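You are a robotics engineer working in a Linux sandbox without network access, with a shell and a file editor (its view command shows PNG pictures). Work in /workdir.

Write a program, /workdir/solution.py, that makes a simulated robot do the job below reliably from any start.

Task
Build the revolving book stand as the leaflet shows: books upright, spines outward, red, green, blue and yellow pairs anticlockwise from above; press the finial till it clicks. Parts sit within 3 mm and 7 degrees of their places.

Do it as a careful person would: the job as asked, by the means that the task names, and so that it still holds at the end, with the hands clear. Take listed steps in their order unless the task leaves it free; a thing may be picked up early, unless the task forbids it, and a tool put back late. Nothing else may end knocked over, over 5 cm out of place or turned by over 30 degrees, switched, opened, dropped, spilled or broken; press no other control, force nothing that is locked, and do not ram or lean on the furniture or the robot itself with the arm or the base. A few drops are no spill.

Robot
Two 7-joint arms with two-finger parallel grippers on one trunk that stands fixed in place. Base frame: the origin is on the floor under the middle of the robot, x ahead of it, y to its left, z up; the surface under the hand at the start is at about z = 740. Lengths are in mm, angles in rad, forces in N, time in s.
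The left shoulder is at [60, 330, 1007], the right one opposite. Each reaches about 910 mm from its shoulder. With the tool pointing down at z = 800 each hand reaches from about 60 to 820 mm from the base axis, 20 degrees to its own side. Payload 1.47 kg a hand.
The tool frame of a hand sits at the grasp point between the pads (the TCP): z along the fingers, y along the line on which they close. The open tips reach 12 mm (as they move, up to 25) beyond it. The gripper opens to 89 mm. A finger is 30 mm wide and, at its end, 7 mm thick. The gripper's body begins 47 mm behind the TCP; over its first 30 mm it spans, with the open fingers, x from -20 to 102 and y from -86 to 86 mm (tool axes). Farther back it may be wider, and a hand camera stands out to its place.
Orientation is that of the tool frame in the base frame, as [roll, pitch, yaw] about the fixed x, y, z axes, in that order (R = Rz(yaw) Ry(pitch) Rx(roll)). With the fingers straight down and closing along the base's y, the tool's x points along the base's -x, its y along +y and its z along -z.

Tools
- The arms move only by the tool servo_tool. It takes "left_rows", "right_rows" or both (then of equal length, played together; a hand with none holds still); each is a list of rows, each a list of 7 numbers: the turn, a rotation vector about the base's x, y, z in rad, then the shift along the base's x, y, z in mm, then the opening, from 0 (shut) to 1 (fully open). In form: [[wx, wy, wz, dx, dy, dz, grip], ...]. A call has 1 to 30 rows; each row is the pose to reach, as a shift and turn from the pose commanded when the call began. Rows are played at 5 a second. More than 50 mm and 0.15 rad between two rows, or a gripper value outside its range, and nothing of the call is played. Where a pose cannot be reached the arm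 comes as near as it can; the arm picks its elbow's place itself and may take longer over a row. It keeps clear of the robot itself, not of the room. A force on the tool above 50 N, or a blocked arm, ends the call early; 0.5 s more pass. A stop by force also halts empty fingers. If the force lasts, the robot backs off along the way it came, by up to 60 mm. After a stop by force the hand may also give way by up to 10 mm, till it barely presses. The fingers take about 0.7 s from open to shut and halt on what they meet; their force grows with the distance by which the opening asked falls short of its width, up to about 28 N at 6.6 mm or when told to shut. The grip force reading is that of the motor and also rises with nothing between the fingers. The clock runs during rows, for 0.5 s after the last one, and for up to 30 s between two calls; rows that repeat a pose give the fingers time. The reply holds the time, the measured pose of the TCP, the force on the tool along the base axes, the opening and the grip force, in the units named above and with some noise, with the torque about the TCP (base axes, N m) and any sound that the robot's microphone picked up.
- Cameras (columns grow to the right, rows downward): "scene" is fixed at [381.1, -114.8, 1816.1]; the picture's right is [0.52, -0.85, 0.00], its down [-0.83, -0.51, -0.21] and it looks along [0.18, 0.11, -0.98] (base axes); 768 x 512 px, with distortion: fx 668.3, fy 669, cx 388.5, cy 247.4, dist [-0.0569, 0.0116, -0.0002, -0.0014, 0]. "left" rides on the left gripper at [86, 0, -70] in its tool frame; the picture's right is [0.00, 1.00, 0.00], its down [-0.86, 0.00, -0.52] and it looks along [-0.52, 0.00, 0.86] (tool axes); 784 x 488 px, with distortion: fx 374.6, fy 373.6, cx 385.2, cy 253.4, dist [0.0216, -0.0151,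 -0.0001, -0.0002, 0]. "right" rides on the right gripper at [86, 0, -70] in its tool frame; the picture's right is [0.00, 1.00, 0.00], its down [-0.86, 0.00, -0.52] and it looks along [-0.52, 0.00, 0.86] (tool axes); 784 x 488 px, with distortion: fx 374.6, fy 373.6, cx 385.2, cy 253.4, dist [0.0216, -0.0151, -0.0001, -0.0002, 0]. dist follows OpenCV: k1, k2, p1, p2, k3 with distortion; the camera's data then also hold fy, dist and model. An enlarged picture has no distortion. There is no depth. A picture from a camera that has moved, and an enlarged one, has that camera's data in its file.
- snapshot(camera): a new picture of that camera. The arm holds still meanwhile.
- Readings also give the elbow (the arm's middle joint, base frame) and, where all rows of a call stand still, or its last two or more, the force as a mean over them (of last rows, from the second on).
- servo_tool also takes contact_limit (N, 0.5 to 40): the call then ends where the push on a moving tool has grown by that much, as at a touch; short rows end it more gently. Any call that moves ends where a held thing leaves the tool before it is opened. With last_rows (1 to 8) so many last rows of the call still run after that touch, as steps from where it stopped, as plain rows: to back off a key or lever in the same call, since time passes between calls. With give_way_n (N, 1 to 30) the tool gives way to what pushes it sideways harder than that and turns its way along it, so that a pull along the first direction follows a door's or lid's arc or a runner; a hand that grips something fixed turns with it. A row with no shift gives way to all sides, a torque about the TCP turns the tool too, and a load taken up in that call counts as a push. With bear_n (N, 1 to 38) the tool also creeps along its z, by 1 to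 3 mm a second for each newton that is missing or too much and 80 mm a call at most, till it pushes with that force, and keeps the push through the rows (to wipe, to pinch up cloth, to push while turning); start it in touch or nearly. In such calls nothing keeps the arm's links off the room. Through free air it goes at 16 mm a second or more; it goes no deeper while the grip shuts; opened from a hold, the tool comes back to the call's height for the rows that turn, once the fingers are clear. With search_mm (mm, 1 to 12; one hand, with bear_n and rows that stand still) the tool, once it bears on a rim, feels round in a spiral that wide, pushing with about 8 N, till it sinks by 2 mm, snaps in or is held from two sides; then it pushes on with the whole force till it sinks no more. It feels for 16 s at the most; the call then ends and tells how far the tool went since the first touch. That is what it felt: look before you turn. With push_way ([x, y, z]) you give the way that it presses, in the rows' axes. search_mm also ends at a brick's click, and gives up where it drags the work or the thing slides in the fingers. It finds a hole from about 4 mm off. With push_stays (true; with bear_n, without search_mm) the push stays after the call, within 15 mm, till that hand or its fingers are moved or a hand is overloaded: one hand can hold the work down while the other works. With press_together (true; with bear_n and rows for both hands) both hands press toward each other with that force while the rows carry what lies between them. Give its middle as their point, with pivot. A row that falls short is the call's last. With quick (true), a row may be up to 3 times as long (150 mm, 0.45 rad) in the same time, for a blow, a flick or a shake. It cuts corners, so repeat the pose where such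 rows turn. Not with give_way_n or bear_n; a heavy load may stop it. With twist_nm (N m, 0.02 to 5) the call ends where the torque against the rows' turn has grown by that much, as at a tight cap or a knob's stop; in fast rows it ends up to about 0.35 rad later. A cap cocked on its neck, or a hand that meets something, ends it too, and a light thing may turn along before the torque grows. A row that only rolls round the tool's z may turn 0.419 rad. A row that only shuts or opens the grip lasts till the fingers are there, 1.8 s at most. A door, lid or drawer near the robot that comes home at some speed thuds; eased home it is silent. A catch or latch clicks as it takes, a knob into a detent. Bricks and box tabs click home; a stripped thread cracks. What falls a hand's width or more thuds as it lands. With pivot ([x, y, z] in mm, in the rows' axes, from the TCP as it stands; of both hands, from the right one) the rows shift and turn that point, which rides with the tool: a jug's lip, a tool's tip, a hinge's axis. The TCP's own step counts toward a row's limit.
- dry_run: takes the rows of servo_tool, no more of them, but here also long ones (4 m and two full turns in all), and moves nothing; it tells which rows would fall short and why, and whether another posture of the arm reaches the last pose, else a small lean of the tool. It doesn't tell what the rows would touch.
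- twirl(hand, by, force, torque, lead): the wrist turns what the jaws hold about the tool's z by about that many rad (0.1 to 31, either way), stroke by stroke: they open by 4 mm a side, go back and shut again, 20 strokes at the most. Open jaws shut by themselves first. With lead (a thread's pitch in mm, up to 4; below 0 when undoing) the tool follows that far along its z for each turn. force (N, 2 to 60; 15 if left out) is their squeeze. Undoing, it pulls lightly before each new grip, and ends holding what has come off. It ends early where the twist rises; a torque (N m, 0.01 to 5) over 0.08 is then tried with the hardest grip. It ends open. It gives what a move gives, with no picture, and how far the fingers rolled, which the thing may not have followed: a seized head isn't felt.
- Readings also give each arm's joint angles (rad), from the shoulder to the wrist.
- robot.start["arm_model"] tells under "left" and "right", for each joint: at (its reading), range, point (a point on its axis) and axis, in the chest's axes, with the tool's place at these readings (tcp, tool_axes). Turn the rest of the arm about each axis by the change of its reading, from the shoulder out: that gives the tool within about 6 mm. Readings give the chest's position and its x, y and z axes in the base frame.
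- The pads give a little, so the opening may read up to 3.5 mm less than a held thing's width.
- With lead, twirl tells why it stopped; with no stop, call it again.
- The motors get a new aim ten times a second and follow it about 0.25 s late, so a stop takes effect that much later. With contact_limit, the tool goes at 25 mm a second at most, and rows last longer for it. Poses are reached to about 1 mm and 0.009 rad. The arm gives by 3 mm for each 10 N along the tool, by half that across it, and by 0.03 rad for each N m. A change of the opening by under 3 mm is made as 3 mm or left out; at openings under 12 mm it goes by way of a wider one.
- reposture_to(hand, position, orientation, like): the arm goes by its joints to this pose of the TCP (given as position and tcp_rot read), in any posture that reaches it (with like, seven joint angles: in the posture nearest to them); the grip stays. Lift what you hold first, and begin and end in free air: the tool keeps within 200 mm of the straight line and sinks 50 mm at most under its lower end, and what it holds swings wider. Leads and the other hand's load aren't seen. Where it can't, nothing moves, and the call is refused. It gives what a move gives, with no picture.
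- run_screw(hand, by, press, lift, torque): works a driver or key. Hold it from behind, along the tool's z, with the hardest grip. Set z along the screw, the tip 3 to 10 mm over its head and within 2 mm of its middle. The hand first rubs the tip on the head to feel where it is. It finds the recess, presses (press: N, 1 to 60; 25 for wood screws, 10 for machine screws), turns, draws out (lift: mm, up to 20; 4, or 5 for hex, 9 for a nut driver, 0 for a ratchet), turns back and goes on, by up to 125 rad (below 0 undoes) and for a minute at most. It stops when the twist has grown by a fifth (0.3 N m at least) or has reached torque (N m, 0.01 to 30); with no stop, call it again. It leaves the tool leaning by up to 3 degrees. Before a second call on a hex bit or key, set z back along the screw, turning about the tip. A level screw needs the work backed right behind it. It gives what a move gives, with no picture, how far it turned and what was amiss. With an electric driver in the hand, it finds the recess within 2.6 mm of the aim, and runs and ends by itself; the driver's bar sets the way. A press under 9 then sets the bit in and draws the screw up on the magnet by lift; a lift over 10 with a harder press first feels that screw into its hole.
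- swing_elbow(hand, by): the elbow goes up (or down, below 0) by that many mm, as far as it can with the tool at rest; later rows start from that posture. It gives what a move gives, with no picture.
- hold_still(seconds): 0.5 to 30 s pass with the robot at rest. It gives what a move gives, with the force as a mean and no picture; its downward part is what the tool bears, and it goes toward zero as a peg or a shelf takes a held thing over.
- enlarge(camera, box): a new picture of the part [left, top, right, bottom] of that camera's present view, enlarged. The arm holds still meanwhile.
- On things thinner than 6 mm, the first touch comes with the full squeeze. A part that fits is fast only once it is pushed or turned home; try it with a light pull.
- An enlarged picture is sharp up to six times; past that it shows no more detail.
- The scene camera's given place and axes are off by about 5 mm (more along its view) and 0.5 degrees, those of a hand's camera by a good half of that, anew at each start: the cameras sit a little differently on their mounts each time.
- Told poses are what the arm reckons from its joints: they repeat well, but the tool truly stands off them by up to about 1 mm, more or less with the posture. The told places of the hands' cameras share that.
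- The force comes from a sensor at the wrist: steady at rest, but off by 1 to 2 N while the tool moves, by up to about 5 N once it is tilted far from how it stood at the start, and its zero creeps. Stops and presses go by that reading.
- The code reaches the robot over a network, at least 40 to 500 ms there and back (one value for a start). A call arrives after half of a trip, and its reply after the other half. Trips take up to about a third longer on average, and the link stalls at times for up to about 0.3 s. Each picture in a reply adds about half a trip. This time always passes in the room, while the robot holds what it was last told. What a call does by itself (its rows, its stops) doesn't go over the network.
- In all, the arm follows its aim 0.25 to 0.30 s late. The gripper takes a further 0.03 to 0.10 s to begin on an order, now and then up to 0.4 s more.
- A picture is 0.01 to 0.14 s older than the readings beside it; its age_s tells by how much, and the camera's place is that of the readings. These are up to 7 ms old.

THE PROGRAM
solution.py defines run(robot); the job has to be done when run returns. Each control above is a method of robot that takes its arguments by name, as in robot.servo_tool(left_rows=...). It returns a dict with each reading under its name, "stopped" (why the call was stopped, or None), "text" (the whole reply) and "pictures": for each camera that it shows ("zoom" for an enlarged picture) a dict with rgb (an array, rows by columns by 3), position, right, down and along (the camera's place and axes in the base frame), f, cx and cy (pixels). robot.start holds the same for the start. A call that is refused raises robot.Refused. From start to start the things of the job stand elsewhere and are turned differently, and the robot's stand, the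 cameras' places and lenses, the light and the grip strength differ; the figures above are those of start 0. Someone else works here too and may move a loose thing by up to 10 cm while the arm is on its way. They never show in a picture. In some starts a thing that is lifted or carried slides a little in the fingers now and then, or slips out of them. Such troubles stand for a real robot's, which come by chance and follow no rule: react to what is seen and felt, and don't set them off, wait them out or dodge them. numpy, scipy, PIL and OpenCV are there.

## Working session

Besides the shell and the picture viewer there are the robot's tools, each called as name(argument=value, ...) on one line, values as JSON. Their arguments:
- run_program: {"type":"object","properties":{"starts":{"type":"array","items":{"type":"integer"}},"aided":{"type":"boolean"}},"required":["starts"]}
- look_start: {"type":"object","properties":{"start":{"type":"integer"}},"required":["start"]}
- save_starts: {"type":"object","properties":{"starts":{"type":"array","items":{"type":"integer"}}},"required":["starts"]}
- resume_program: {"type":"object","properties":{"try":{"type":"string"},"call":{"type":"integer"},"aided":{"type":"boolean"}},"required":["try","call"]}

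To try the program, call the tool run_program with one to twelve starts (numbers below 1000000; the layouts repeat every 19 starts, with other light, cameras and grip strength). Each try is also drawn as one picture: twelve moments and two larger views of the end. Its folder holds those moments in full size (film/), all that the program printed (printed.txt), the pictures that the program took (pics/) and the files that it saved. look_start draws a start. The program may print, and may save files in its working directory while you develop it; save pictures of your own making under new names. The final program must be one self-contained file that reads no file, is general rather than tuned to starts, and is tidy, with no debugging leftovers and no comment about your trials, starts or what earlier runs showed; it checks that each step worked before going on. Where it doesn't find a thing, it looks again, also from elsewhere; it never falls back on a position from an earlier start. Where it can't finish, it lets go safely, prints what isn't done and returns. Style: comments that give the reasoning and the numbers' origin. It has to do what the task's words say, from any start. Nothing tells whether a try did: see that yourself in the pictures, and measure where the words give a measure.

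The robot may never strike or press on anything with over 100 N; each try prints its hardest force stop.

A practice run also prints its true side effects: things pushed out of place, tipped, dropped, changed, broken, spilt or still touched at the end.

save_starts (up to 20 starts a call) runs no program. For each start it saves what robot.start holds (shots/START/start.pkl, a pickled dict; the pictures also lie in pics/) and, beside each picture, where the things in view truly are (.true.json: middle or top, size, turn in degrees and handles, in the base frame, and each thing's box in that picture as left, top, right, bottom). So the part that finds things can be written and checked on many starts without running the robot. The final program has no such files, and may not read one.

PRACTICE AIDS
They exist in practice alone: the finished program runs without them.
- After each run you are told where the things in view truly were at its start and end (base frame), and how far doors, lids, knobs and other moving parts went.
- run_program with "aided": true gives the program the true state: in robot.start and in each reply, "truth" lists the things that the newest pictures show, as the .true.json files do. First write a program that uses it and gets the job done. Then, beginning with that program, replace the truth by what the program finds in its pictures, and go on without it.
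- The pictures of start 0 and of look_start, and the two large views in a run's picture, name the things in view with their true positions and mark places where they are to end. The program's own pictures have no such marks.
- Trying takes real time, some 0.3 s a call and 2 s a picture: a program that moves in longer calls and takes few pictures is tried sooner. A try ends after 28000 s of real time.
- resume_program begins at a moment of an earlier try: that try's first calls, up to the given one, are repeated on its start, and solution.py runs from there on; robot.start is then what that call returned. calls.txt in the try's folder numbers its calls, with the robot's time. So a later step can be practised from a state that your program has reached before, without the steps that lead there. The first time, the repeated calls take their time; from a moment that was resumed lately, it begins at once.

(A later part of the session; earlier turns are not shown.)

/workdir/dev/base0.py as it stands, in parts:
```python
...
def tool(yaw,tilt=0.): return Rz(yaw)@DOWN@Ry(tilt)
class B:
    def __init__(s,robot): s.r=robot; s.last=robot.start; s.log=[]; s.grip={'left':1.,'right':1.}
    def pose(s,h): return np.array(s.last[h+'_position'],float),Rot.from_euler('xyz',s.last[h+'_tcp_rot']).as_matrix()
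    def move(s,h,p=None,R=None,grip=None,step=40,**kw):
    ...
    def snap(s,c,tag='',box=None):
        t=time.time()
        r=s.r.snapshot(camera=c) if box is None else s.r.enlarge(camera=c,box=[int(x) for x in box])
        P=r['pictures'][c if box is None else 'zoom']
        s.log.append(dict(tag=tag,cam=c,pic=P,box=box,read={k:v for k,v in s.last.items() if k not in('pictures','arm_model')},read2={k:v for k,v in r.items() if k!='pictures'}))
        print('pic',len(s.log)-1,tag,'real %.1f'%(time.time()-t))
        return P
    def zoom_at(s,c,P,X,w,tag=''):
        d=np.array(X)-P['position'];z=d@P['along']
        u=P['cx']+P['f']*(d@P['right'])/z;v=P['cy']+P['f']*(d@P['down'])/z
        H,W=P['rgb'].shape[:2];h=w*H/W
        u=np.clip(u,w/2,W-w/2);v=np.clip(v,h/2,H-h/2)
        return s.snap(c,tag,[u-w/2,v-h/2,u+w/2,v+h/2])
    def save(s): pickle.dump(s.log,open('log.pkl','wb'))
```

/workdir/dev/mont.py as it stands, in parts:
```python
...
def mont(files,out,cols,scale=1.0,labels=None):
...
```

View /workdir/dev/a.png

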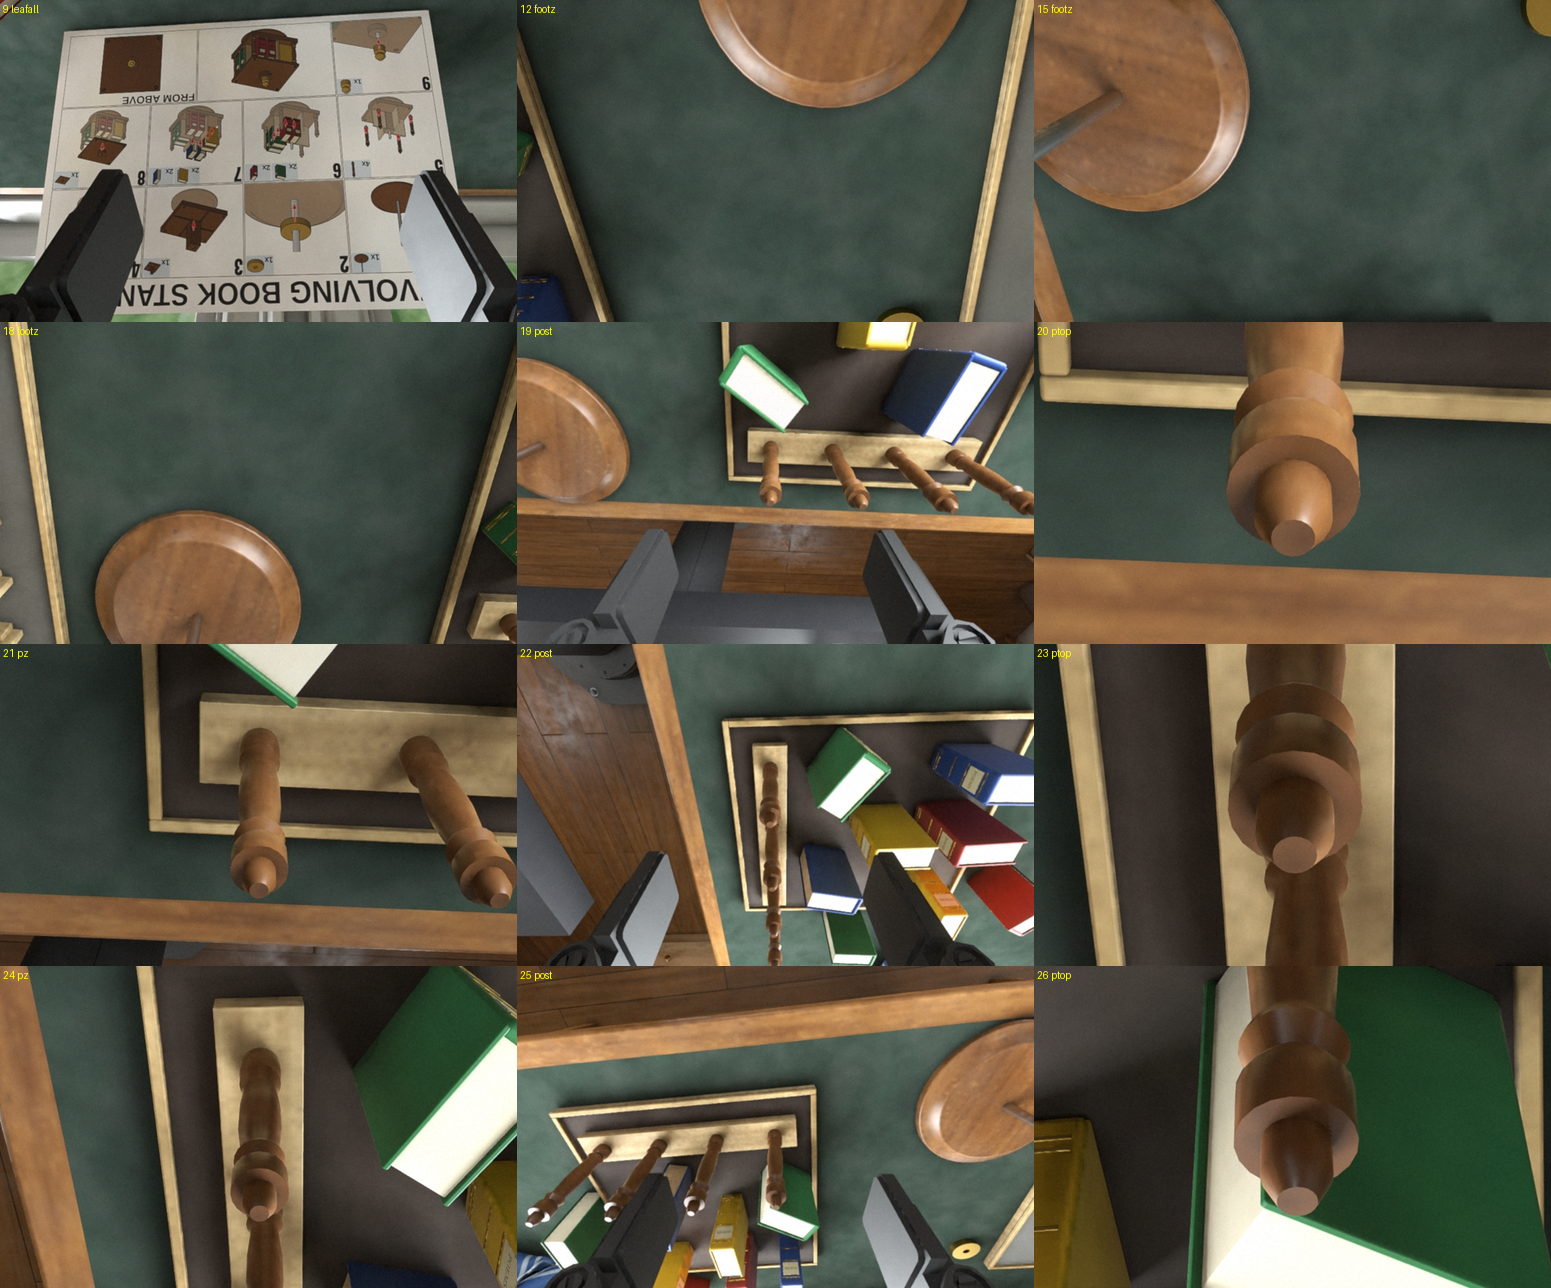

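View /workdir/dev/b.png

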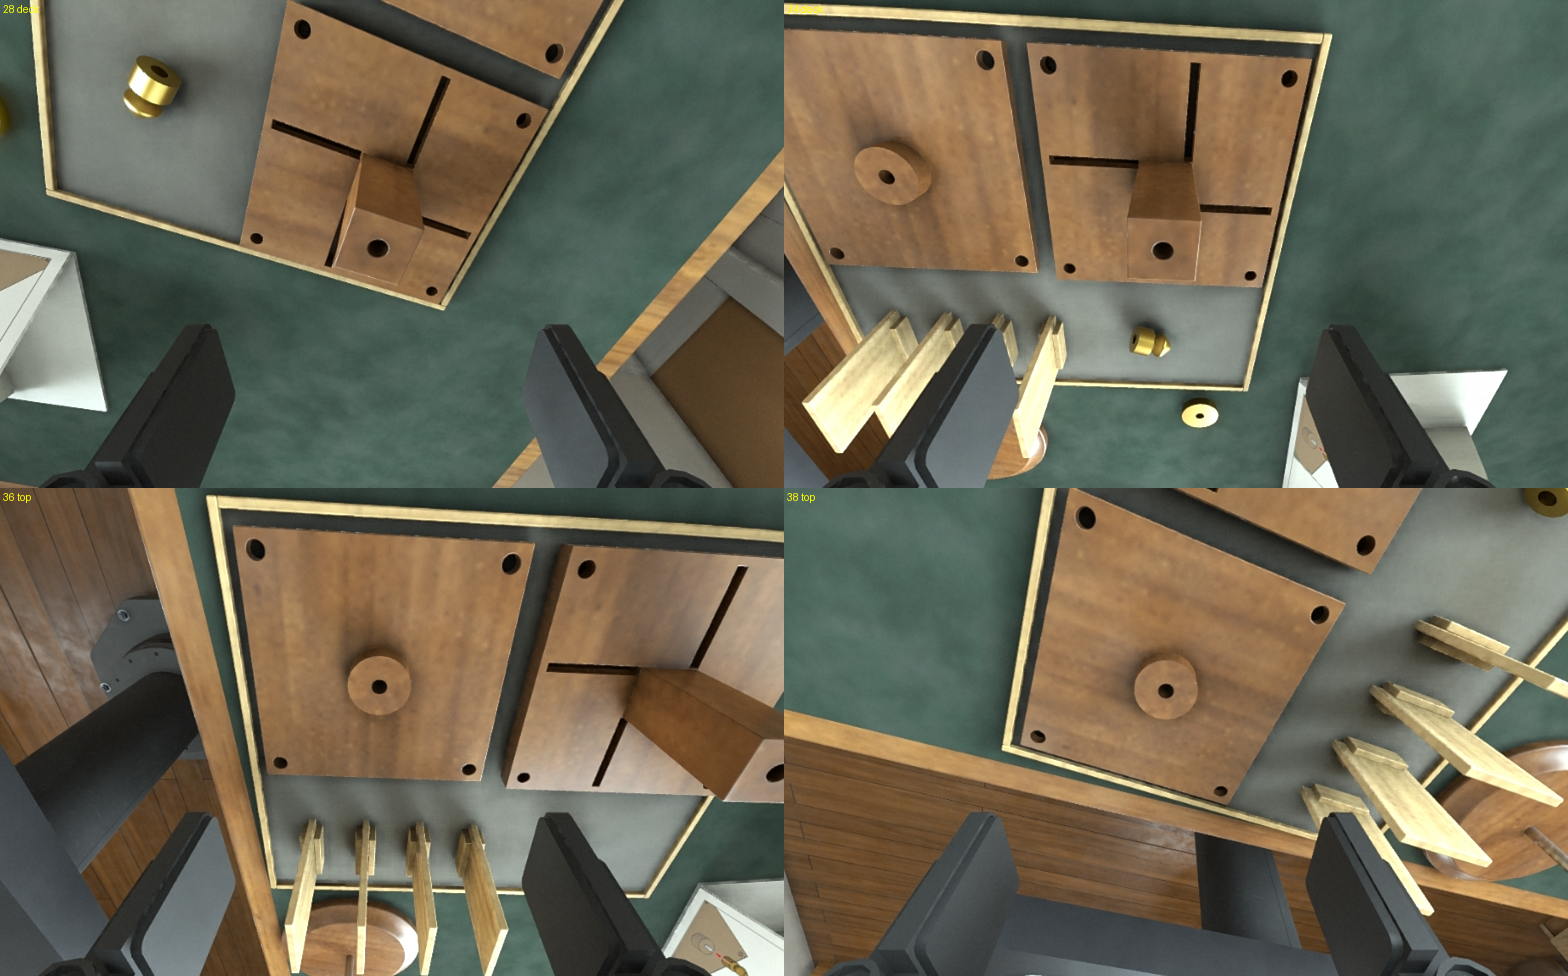

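```bash
cd /workdir; cat > dev/vis0.py <<'E'
import numpy as np, cv2, pickle
from scipy.spatial.transform import Rotation as Rot
def rot(w): return Rot.from_rotvec(w).as_matrix()
def Rz(a): return rot([0,0,a])
class View:
    def __init__(s,pic,mount=None):
        s.rgb=np.asarray(pic['rgb']); s.img=cv2.GaussianBlur(s.rgb.astype(np.float32),(0,0),0.9)
        s.h,s.w=s.rgb.shape[:2]
        s.p0=np.array(pic['position'],float)
        U,_,V=np.linalg.svd(np.array([pic['right'],pic['down'],pic['along']],float).T); s.R0=U@V
        s.f=np.array([pic['f'],pic.get('fy',pic['f'])]); s.c=np.array([pic['cx'],pic['cy']]); s.dist=np.array(pic.get('dist',[0]*5),float)
        s.set(np.zeros(6) if mount is None else mount)
    def set(s,m): s.p=s.p0+s.R0@m[:3]; s.R=s.R0@rot(m[3:6])
    def project(s,X):
        q=(np.atleast_2d(X)-s.p)@s.R; x,y=q[:,0]/q[:,2],q[:,1]/q[:,2]
        k1,k2,p1,p2,k3=s.dist; r=x*x+y*y; g=1+r*(k1+r*(k2+r*k3))
        return np.stack([x*g+2*p1*x*y+p2*(r+2*x*x),y*g+p1*(r+2*y*y)+2*p2*x*y],1)*s.f+s.c
    def rays(s,uv):
        K=np.array([[s.f[0],0,s.c[0]],[0,s.f[1],s.c[1]],[0,0,1]])
        n=cv2.undistortPoints(np.array(uv,float).reshape(-1,1,2),K,s.dist).reshape(-1,2)
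        return np.c_[n,np.ones(len(n))]@s.R.T
    def on_plane(s,uv,z):
        d=s.rays(uv); return s.p+d*((z-s.p[2])/d[:,2])[:,None]
    def edges(s,X,T,reach):
        uv=s.project(X); t=s.project(X+0.1*T)-uv; t/=np.linalg.norm(t,axis=1)[:,None]; n=np.c_[-t[:,1],t[:,0]]
        o=np.arange(-reach-1,reach+1.01,0.5); pr=0
        for a in (-1.5,0,1.5):
            q=(uv+a*t)[:,None]+o[None,:,None]*n[:,None]
            pr=pr+cv2.remap(s.img,q[...,0].astype('f4'),q[...,1].astype('f4'),cv2.INTER_CUBIC,borderMode=cv2.BORDER_REPLICATE)/3
        g=np.linalg.norm(pr[:,2:]-pr[:,:-2],axis=2); k=g[:,1:-1].argmax(1)+1; i=np.arange(len(k))
        a,b,c=g[i,k-1],g[i,k],g[i,k+1]
        ok=(b>=a)&(b>=c)&(b>4)&(uv>4).all(1)&(uv<[s.w-4,s.h-4]).all(1)
        d=o[k+1]+0.25*(a-c)/np.minimum(a-2*b+c,-1e-6)
        return uv+d[:,None]*n,n,ok
def circle(c,r,n=24):
    a=np.arange(n)*2*np.pi/n; return np.array(c)+r*np.c_[np.cos(a),np.sin(a),0*a],np.c_[-np.sin(a),np.cos(a),0*a]
def seg(a,b,n=10):
    a,b=np.array(a,float),np.array(b,float); return a+np.outer((np.arange(n)+1)/(n+1),b-a),np.tile((b-a)/np.linalg.norm(b-a),(n,1))
def cat(L): return np.vstack([l[0] for l in L]),np.vstack([l[1] for l in L])
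def hidden(X,eye,lo,hi):
    d=eye-X; t0=(np.array(lo)-X)/d; t1=(np.array(hi)-X)/d
    a=np.minimum(t0,t1).max(1); b=np.maximum(t0,t1).min(1)
    return (a<b)&(b>0.01)
def draw(v,X,col=(255,0,255),img=None,k=1):
    img=cv2.resize(v.rgb,None,fx=k,fy=k,interpolation=cv2.INTER_CUBIC) if img is None else img
    for u in v.project(X): cv2.circle(img,tuple(np.round(((u+.5)*k-.5)*16).astype(int).tolist()),12,col,-1,cv2.LINE_AA,4)
    return img
E
cat > dev/meas1.py <<'E'
import sys; sys.path.insert(0,'dev')
from vis0 import *; from mont import mont
from scipy.optimize import least_squares
np.set_printoptions(precision=3,suppress=True,linewidth=150)
L=pickle.load(open('runs/004_start0/log.pkl','rb'))
names='mx my mz wx wy wz x y a X Y A half zt ho hr s0 s1 se ch zc br Half Zt Ho Hr Br Bz bR dc'.split()
p0=np.array([0,0,0,0,0,0,668,306,np.radians(-3),502,313,np.radians(-3),75,762,66,4.2,11,17,70,17,843,4.5,75,758,66,4.8,17,770,4.3,0],float)
def lower(p):
    q=dict(zip(names,p)); h=q['half'];z=q['zt'];c=q['ch']
    X,T=cat([seg([h,-h,z],[h,h,z],20),circle([q['ho'],q['ho'],z],q['hr']),seg([22,-q['s0'],z],[69,-q['s0'],z]),seg([22,-q['s1'],z],[69,-q['s1'],z]),seg([q['se'],-12,z],[q['se'],-16,z],3),seg([c,-c,q['zc']],[c,c,q['zc']])])
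    X,T=cat([(X@Rz(k*np.pi/2).T,T@Rz(k*np.pi/2).T) for k in range(4)]+[circle([0,0,q['zc']],q['br'],48)])
    R=Rz(q['a']); return X@R.T+[q['x'],q['y'],0],T@R.T
def top(p):
    q=dict(zip(names,p)); h=q['Half'];z=q['Zt']
    X,T=cat([seg([h,-h,z],[h,h,z],20),circle([q['Ho'],q['Ho'],z],q['Hr'])])
    X,T=cat([(X@Rz(k*np.pi/2).T,T@Rz(k*np.pi/2).T) for k in range(4)]+[circle([0,0,q['Bz']],q['Br'],48),circle([0,0,q['Bz']],q['bR'],48)])
    R=Rz(q['A']); return X@R.T+[q['X'],q['Y'],0],T@R.T
V=[(View(L[i]['pic']),lower if i<36 else top) for i in range(28,44)]
for v,m in V: v.c0=v.c.copy()
p=p0.copy()
sig=np.array([5]*3+[.01]*3+[5,5,.1]*2+[3]*18)
for reach in (6,5,3,2,1.5,1.5):
    obs=[]
    for v,m in V:
        v.set(p[:6]); v.c=v.c0+p[-1]; X,T=m(p); e,n,ok=v.edges(X,T,np.ceil(reach*v.f[0]/374))
        if m is lower: ok&=~hidden(X,v.p,[668-21,306-21,762],[668+21,306+21,840])
        obs.append((e,n,ok))
    def res(p,split=False):
        r=[]
        for (v,m),(e,n,ok) in zip(V,obs):
            v.set(p[:6]); v.c=v.c0+p[-1]; r.append(((v.project(m(p)[0])-e)*n).sum(1)[ok])
        return r if split else np.concatenate(r+[(p-p0)/sig])
    p=least_squares(res,p,loss='cauchy',f_scale=reach/3,x_scale=sig,max_nfev=12).x
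print({k:round(float(x),4 if k[0]=='w' or k in 'aA' else 2) for k,x in zip(names,p)})
print([round(float(np.median(abs(r))),2) for r in res(p,True)])
mont([draw(v,m(p)[0]) for v,m in [V[1],V[5],V[9],V[13]]],'dev/a.png',2)
E
python3 dev/meas1.py
```

```text
{'mx': -0.26, 'my': -0.03, 'mz': 6.84, 'wx': 0.0013, 'wy': 0.0144, 'wz': -0.0186, 'x': 667.62, 'y': 305.21, 'a': -0.0279, 'X': 501.72, 'Y': 313.03, 'A': -0.0282, 'half': 73.67, 'zt': 763.21, 'ho': 63.8, 'hr': 4.13, 's0': 10.6, 's1': 15.95, 'se': 69.1, 'ch': 15.26, 'zc': 841.39, 'br': 4.47, 'Half': 73.64, 'Zt': 755.68, 'Ho': 63.85, 'Hr': 4.64, 'Br': 17.66, 'Bz': 769.54, 'bR': 4.32, 'dc': -0.36}
[0.22, 0.17, 0.14, 0.21, 0.14, 0.28, 0.23, 0.29, 0.19, 0.16, 0.14, 0.19, 0.13, 0.2, 0.19, 0.21]
```

View /workdir/dev/a.png

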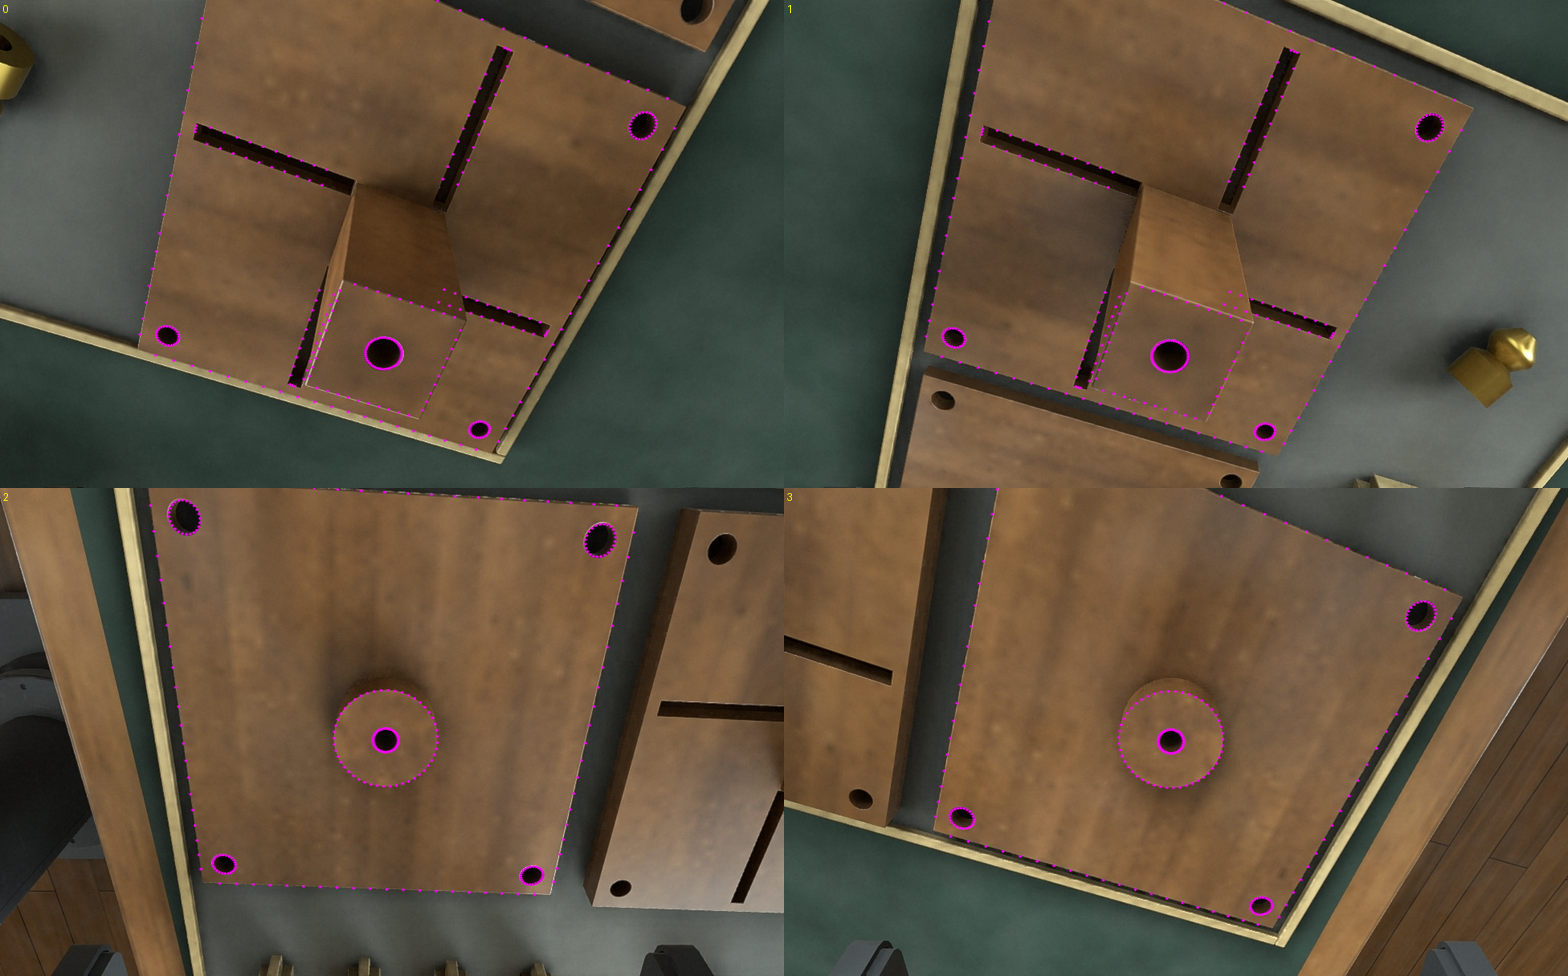

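```bash
cd /workdir; sed -i 's/^for reach in (6/sig[[12,22]]=0.001; sig[[8,11]]=0.002\nfor reach in (6/' dev/meas1.py; python3 dev/meas1.py; python3 - <<'E'
import pickle,cv2,numpy as np,sys
sys.path.insert(0,'dev'); from mont import mont
L=pickle.load(open('runs/004_start0/log.pkl','rb'))
im=L[4]['pic']['rgb'][40:440,180:580]
im=cv2.resize(im,None,fx=3,fy=3,interpolation=cv2.INTER_CUBIC)
cv2.imwrite('dev/a.png',np.clip(im[...,::-1]*1.3,0,255))
E
```

```text
{'mx': 1.76, 'my': 0.28, 'mz': 3.41, 'wx': 0.0012, 'wy': 0.0021, 'wz': 0.0019, 'x': 667.58, 'y': 305.19, 'a': -0.0518, 'X': 501.72, 'Y': 313.04, 'A': -0.0522, 'half': 75.0, 'zt': 762.3, 'ho': 64.97, 'hr': 4.2, 's0': 10.8, 's1': 16.24, 'se': 70.36, 'ch': 15.53, 'zc': 841.9, 'br': 4.55, 'Half': 75.0, 'Zt': 754.96, 'Ho': 65.03, 'Hr': 4.73, 'Br': 17.98, 'Bz': 769.11, 'bR': 4.4, 'dc': -0.35}
[0.21, 0.16, 0.15, 0.25, 0.15, 0.26, 0.22, 0.3, 0.17, 0.19, 0.16, 0.21, 0.14, 0.19, 0.19, 0.22][ WARN:0@0.084] global loadsave.cpp:1063 imwrite_ Unsupported depth image for selected encoder is fallbacked to CV_8U.
```

View /workdir/dev/a.png

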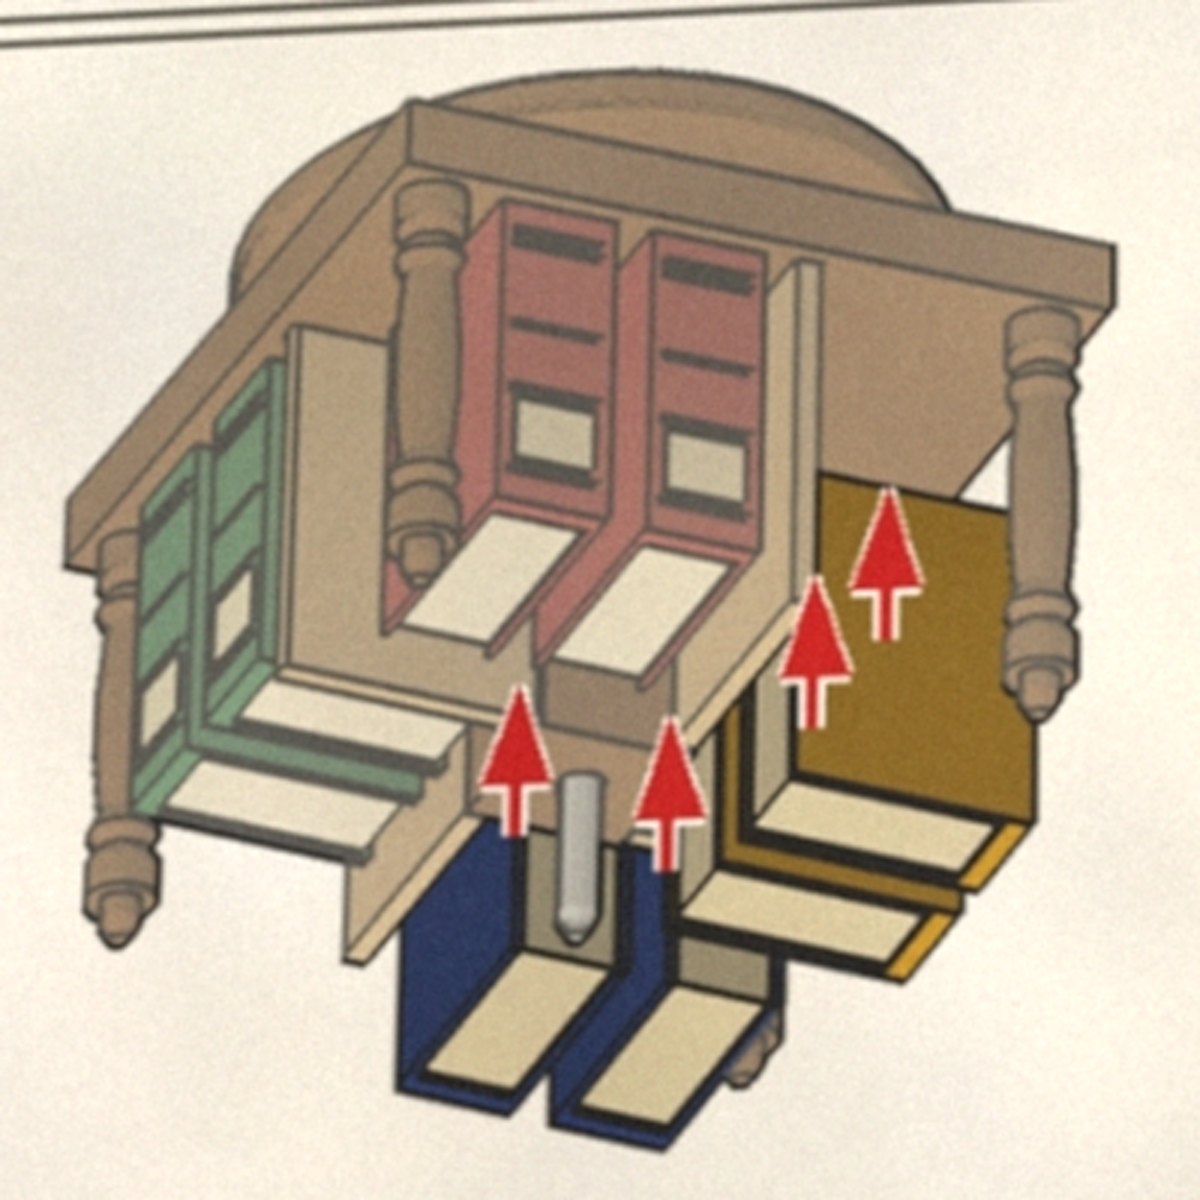

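```bash
cd /workdir; cat > dev/leaf.py <<'E'
import numpy as np,cv2
from scipy.optimize import least_squares
def pts(q):
    xs,y1,y2,H,hp,hs,t=q
    P=[((75,75,0),(410,162)),((75,75,-t),(413,100)),((75,-75,0),(1113,305)),((75,-75,-t),(1115,245)),((-75,75,0),(66,565)),((-75,75,-t),(68,505)),
    ((70,-11,0),(800,260)),((70,-16,0),(823,265)),((16,70,0),(300,325)),((16,70,H),(283,665)),((-70,16,H),(343,961)),((-70,11,H),(362,966)),
    ((65,65,hp),(418,583)),((65,-65,hp),(1040,714)),((-65,65,hp),(115,940)),((0,0,hs),(574,938)),((-65,-65,hp),(742,1080)),
    ((xs,y1+12,0),(505,203)),((xs,y1-12,0),(619,225)),((xs,y1+12,70),(494,497)),((xs,y1-12,70),(610,519)),((xs-50,y1+12,70),(383,633)),((xs-50,y1-12,70),(493,657)),
    ((xs,y2+12,0),(654,233)),((xs,y2-12,0),(767,255)),((xs,y2+12,70),(645,528)),((xs,y2-12,70),(762,551)),((xs-50,y2+12,70),(535,665)),((xs-50,y2-12,70),(647,689)),
    ((-y1+12,xs,0),(202,445)),((-y1+12,xs,70),(190,742)),((-y1-12,xs,70),(130,812)),((-y2+12,xs,0),(272,360)),((-y1-12,xs-50,70),(362,864)),((-y2-12,xs-50,70),(438,774))]
    return np.array([p[0] for p in P],float),np.array([p[1] for p in P],float)
q0=[70,40,10,80,88,115,15]
X,U=pts(q0); A=np.linalg.lstsq(np.c_[X,np.ones(len(X))],U,rcond=None)[0].T
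def res(p):
    M=np.r_[p[:11],1].reshape(3,4); X,U=pts(p[11:]); h=np.c_[X,np.ones(len(X))]@M.T
    return (h[:,:2]/h[:,2:]-U).ravel()
r=least_squares(res,np.r_[A.ravel(),0,0,0,q0],x_scale='jac',loss='soft_l1',f_scale=2)
print(dict(zip('xs y1 y2 H hp hs t'.split(),r.x[11:].round(2)))); print(res(r.x).round(1))
E
python3 dev/leaf.py
```

```text
{'xs': np.float64(69.63), 'y1': np.float64(39.57), 'y2': np.float64(7.73), 'H': np.float64(79.57), 'hp': np.float64(90.14), 'hs': np.float64(115.08), 't': np.float64(15.06)}
[-0.4  2.9 -1.   2.8  1.2  3.3 -0.4 -0.2 -0.2  2.4  1.3 -1.8 -0.3 -0.1
  0.3 -0.3 -1.3  1.6  0.7  0.4 -3.5 -0.3  1.4 -0.1  0.7 -1.4  0.1 -0.4
  0.6  1.7  0.3  0.  -1.1  0.3  1.2 -1.7 -1.  -0.9  1.8 -0.9 -0.9  0.9
 -2.2 -0.3  1.5  0.   0.7 -1.5  0.3 -0.5  1.3 -0.3 -1.7  0.7 -3.3 -0.
 -1.   0.4 -1.5 -0.9 -4.   2.4 -0.2 -1.1  1.6 -1.6  5.  -1.2  3.1  0. ]
```

```bash
cd /workdir; df -h . | tail -1; free -g | head -2; cat dev/base0.py > solution.py; cat >> solution.py <<'E'
def hd(h,t=0): return tool(h+np.pi,t)
def run(robot):
    b=B(robot)
    def rep(h,p,R,rel=0):
        sg=1 if h=='right' else -1
        az=np.arctan2(p[1]+330*sg,p[0]-60)
        t=time.time()
        b.last=robot.reposture_to(hand=h,position=p,orientation=Rot.from_matrix(R).as_euler('xyz').tolist(),like=[sg*az,0,0,2.0,0,1.0,-sg*rel])
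        print('rep',h,b.last['clock'],time.time()-t,b.last[h+'_joint angles'],b.last['stopped'])
    rep('left',[390,280,1070],hd(0,0.543))
    rep('right',[390,-450,1070],hd(0,0.543))
    b.move('right',grip=0);b.move('left',grip=0)
    b.snap('left','s'); b.snap('right','s')
    b.move('left',[400,20,1070]); b.snap('left','s')
    b.move('left',[580,150,1070]); b.snap('left','s')
    b.move('right',[580,-330,1070]); b.snap('right','s')
    b.move('right',[340,-200,1070]); b.snap('right','s')
    # side views of the right gripper
    b.move('right',[480,-200,1000],hd(0,0))
    b.move('left',[420,120,1050],hd(-np.pi/2,1.2))
    b.move('left',[480,40,1020],hd(-np.pi/2,1.75))
    b.snap('left','side0')
    b.move('right',None,hd(-np.pi/2,0))
    for g in (0,0.14,0.28,0.4,0.6,1):
        b.move('right',grip=g); b.move('right',grip=g); P=b.snap('left','g%.2f'%g); b.zoom_at('left',P,[480,-200,1005],200,'gz')
    b.snap('scene','sc')
    b.move('left',[420,280,1050],hd(0,0))
    f=[t for t in b.last['truth'] if 'foot' in t['name']][0]['centre']
    b.move('right',[f[0],f[1],980],hd(0,0),grip=0.5); b.snap('right','foot'); b.move('right')
    f=[t for t in b.last['truth'] if 'foot' in t['name']][0]['centre']
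    for h in (-1.6,1.6,0):
        b.move('right',[f[0],f[1],940],hd(h,0)); P=b.snap('right','foot'); b.zoom_at('right',P,[f[0],f[1],885],130,'tip')
    b.move('right',[f[0],f[1],870],step=15); b.move('right',grip=0)
    print(robot.hold_still(seconds=1)['right_ft_force'])
    b.move('right',[f[0],f[1],885],step=3); b.last=robot.hold_still(seconds=1); print(b.last['text'])
    b.snap('right','held')
    b.move('right',[f[0]-120,f[1]+10,885],step=15)
    b.move('right',[f[0]-120,f[1]+10,870],step=3); b.move('right',grip=0.5); b.move('right',[f[0]-120,f[1]+10,940]);b.snap('right','foot')
    b.save()
    b.move('right')
    p0,R0=b.pose('right'); c=np.zeros(3)
    for k in range(36):
        d=np.array([0.2,0,0]) if k<12 else np.array([0,0.2,0]) if k<24 else np.array([0,0,-.7])
        c+=d
        b.last=robot.servo_tool(right_rows=[[0,0,0,*map(float,d),0.5]])
        p,R=b.pose('right')
        print(np.round(c,1),np.round(p-p0-c,2),b.last['right_joint angles'])
    print('.'*2500)
E
```

```text
/dev/vda        252G  1.6G   80G   2% /
               total        used        free      shared  buff/cache   available
Mem:               3           0           3           0           0           3
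```

run_program(starts=[8], aided=true)

```text
start 8: the program ran to its end; ended at 102 s after 105 calls; force stops 0; side effects: none; picture: runs/005_start8/film.png
truly, at the start (base frame, mm): weighted foot middle [612.0, -104.0, 818.0], turned 174.0 degrees; bearing ring middle [602.0, 68.0, 752.0], turned 19.0 degrees; lower deck middle [618.0, 243.0, 795.0], turned -90.0 degrees; top deck middle [452.0, 243.0, 759.0], turned -90.0 degrees; partition middle [405.0, 95.0, 792.0], turned -90.0 degrees; turned post middle [430.0, -241.0, 799.0], turned -90.0 degrees; miniature book middle [573.0, -315.0, 783.0], turned 23.0 degrees; miniature book middle [521.0, -394.0, 783.0], turned -57.0 degrees; partition middle [447.0, 95.0, 792.0], turned -90.0 degrees; turned post middle [430.0, -297.0, 799.0], turned -90.0 degrees; miniature book middle [513.0, -238.0, 783.0], turned -94.0 degrees; miniature book middle [698.0, -340.0, 775.0], turned 159.0 degrees; partition middle [489.0, 95.0, 792.0], turned -90.0 degrees; turned post middle [430.0, -353.0, 799.0], turned -90.0 degrees; miniature book middle [365.0, -484.0, 775.0], turned -98.0 degrees; miniature book middle [605.0, -238.0, 783.0], turned -92.0 degrees
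truly, at the end (base frame, mm): weighted foot middle [490.0, -95.0, 818.0], turned 174.0 degrees; bearing ring middle [602.0, 68.0, 752.0], turned 19.0 degrees; lower deck middle [618.0, 243.0, 795.0], turned -90.0 degrees; top deck middle [452.0, 243.0, 759.0], turned -90.0 degrees; partition middle [405.0, 95.0, 792.0], turned -90.0 degrees; turned post middle [430.0, -241.0, 799.0], turned -90.0 degrees; miniature book middle [573.0, -315.0, 783.0], turned 23.0 degrees; miniature book middle [521.0, -394.0, 783.0], turned -57.0 degrees; partition middle [447.0, 95.0, 792.0], turned -90.0 degrees; turned post middle [430.0, -297.0, 799.0], turned -90.0 degrees; miniature book middle [513.0, -238.0, 783.0], turned -94.0 degrees; miniature book middle [698.0, -340.0, 775.0], turned 159.0 degrees; partition middle [489.0, 95.0, 792.0], turned -90.0 degrees; turned post middle [430.0, -353.0, 799.0], turned -90.0 degrees; miniature book middle [365.0, -484.0, 775.0], turned -98.0 degrees; miniature book middle [605.0, -238.0, 783.0], turned -92.0 degrees
...............................................................................................................................................................................................................................................................................................................................................................................................................................................................................................................................................................................................................................................................................................................................................................................................................................................................................................................................................................................................................................................................................................................................................................................................................................................................................................................................................................................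....................................................................................................................................................................................................................................................................................................................................................................................................................................................................................................................................................................................................................................................................................................................................................................................................................................................................................................................................................................................................................................................................................................................................................................................................................
```

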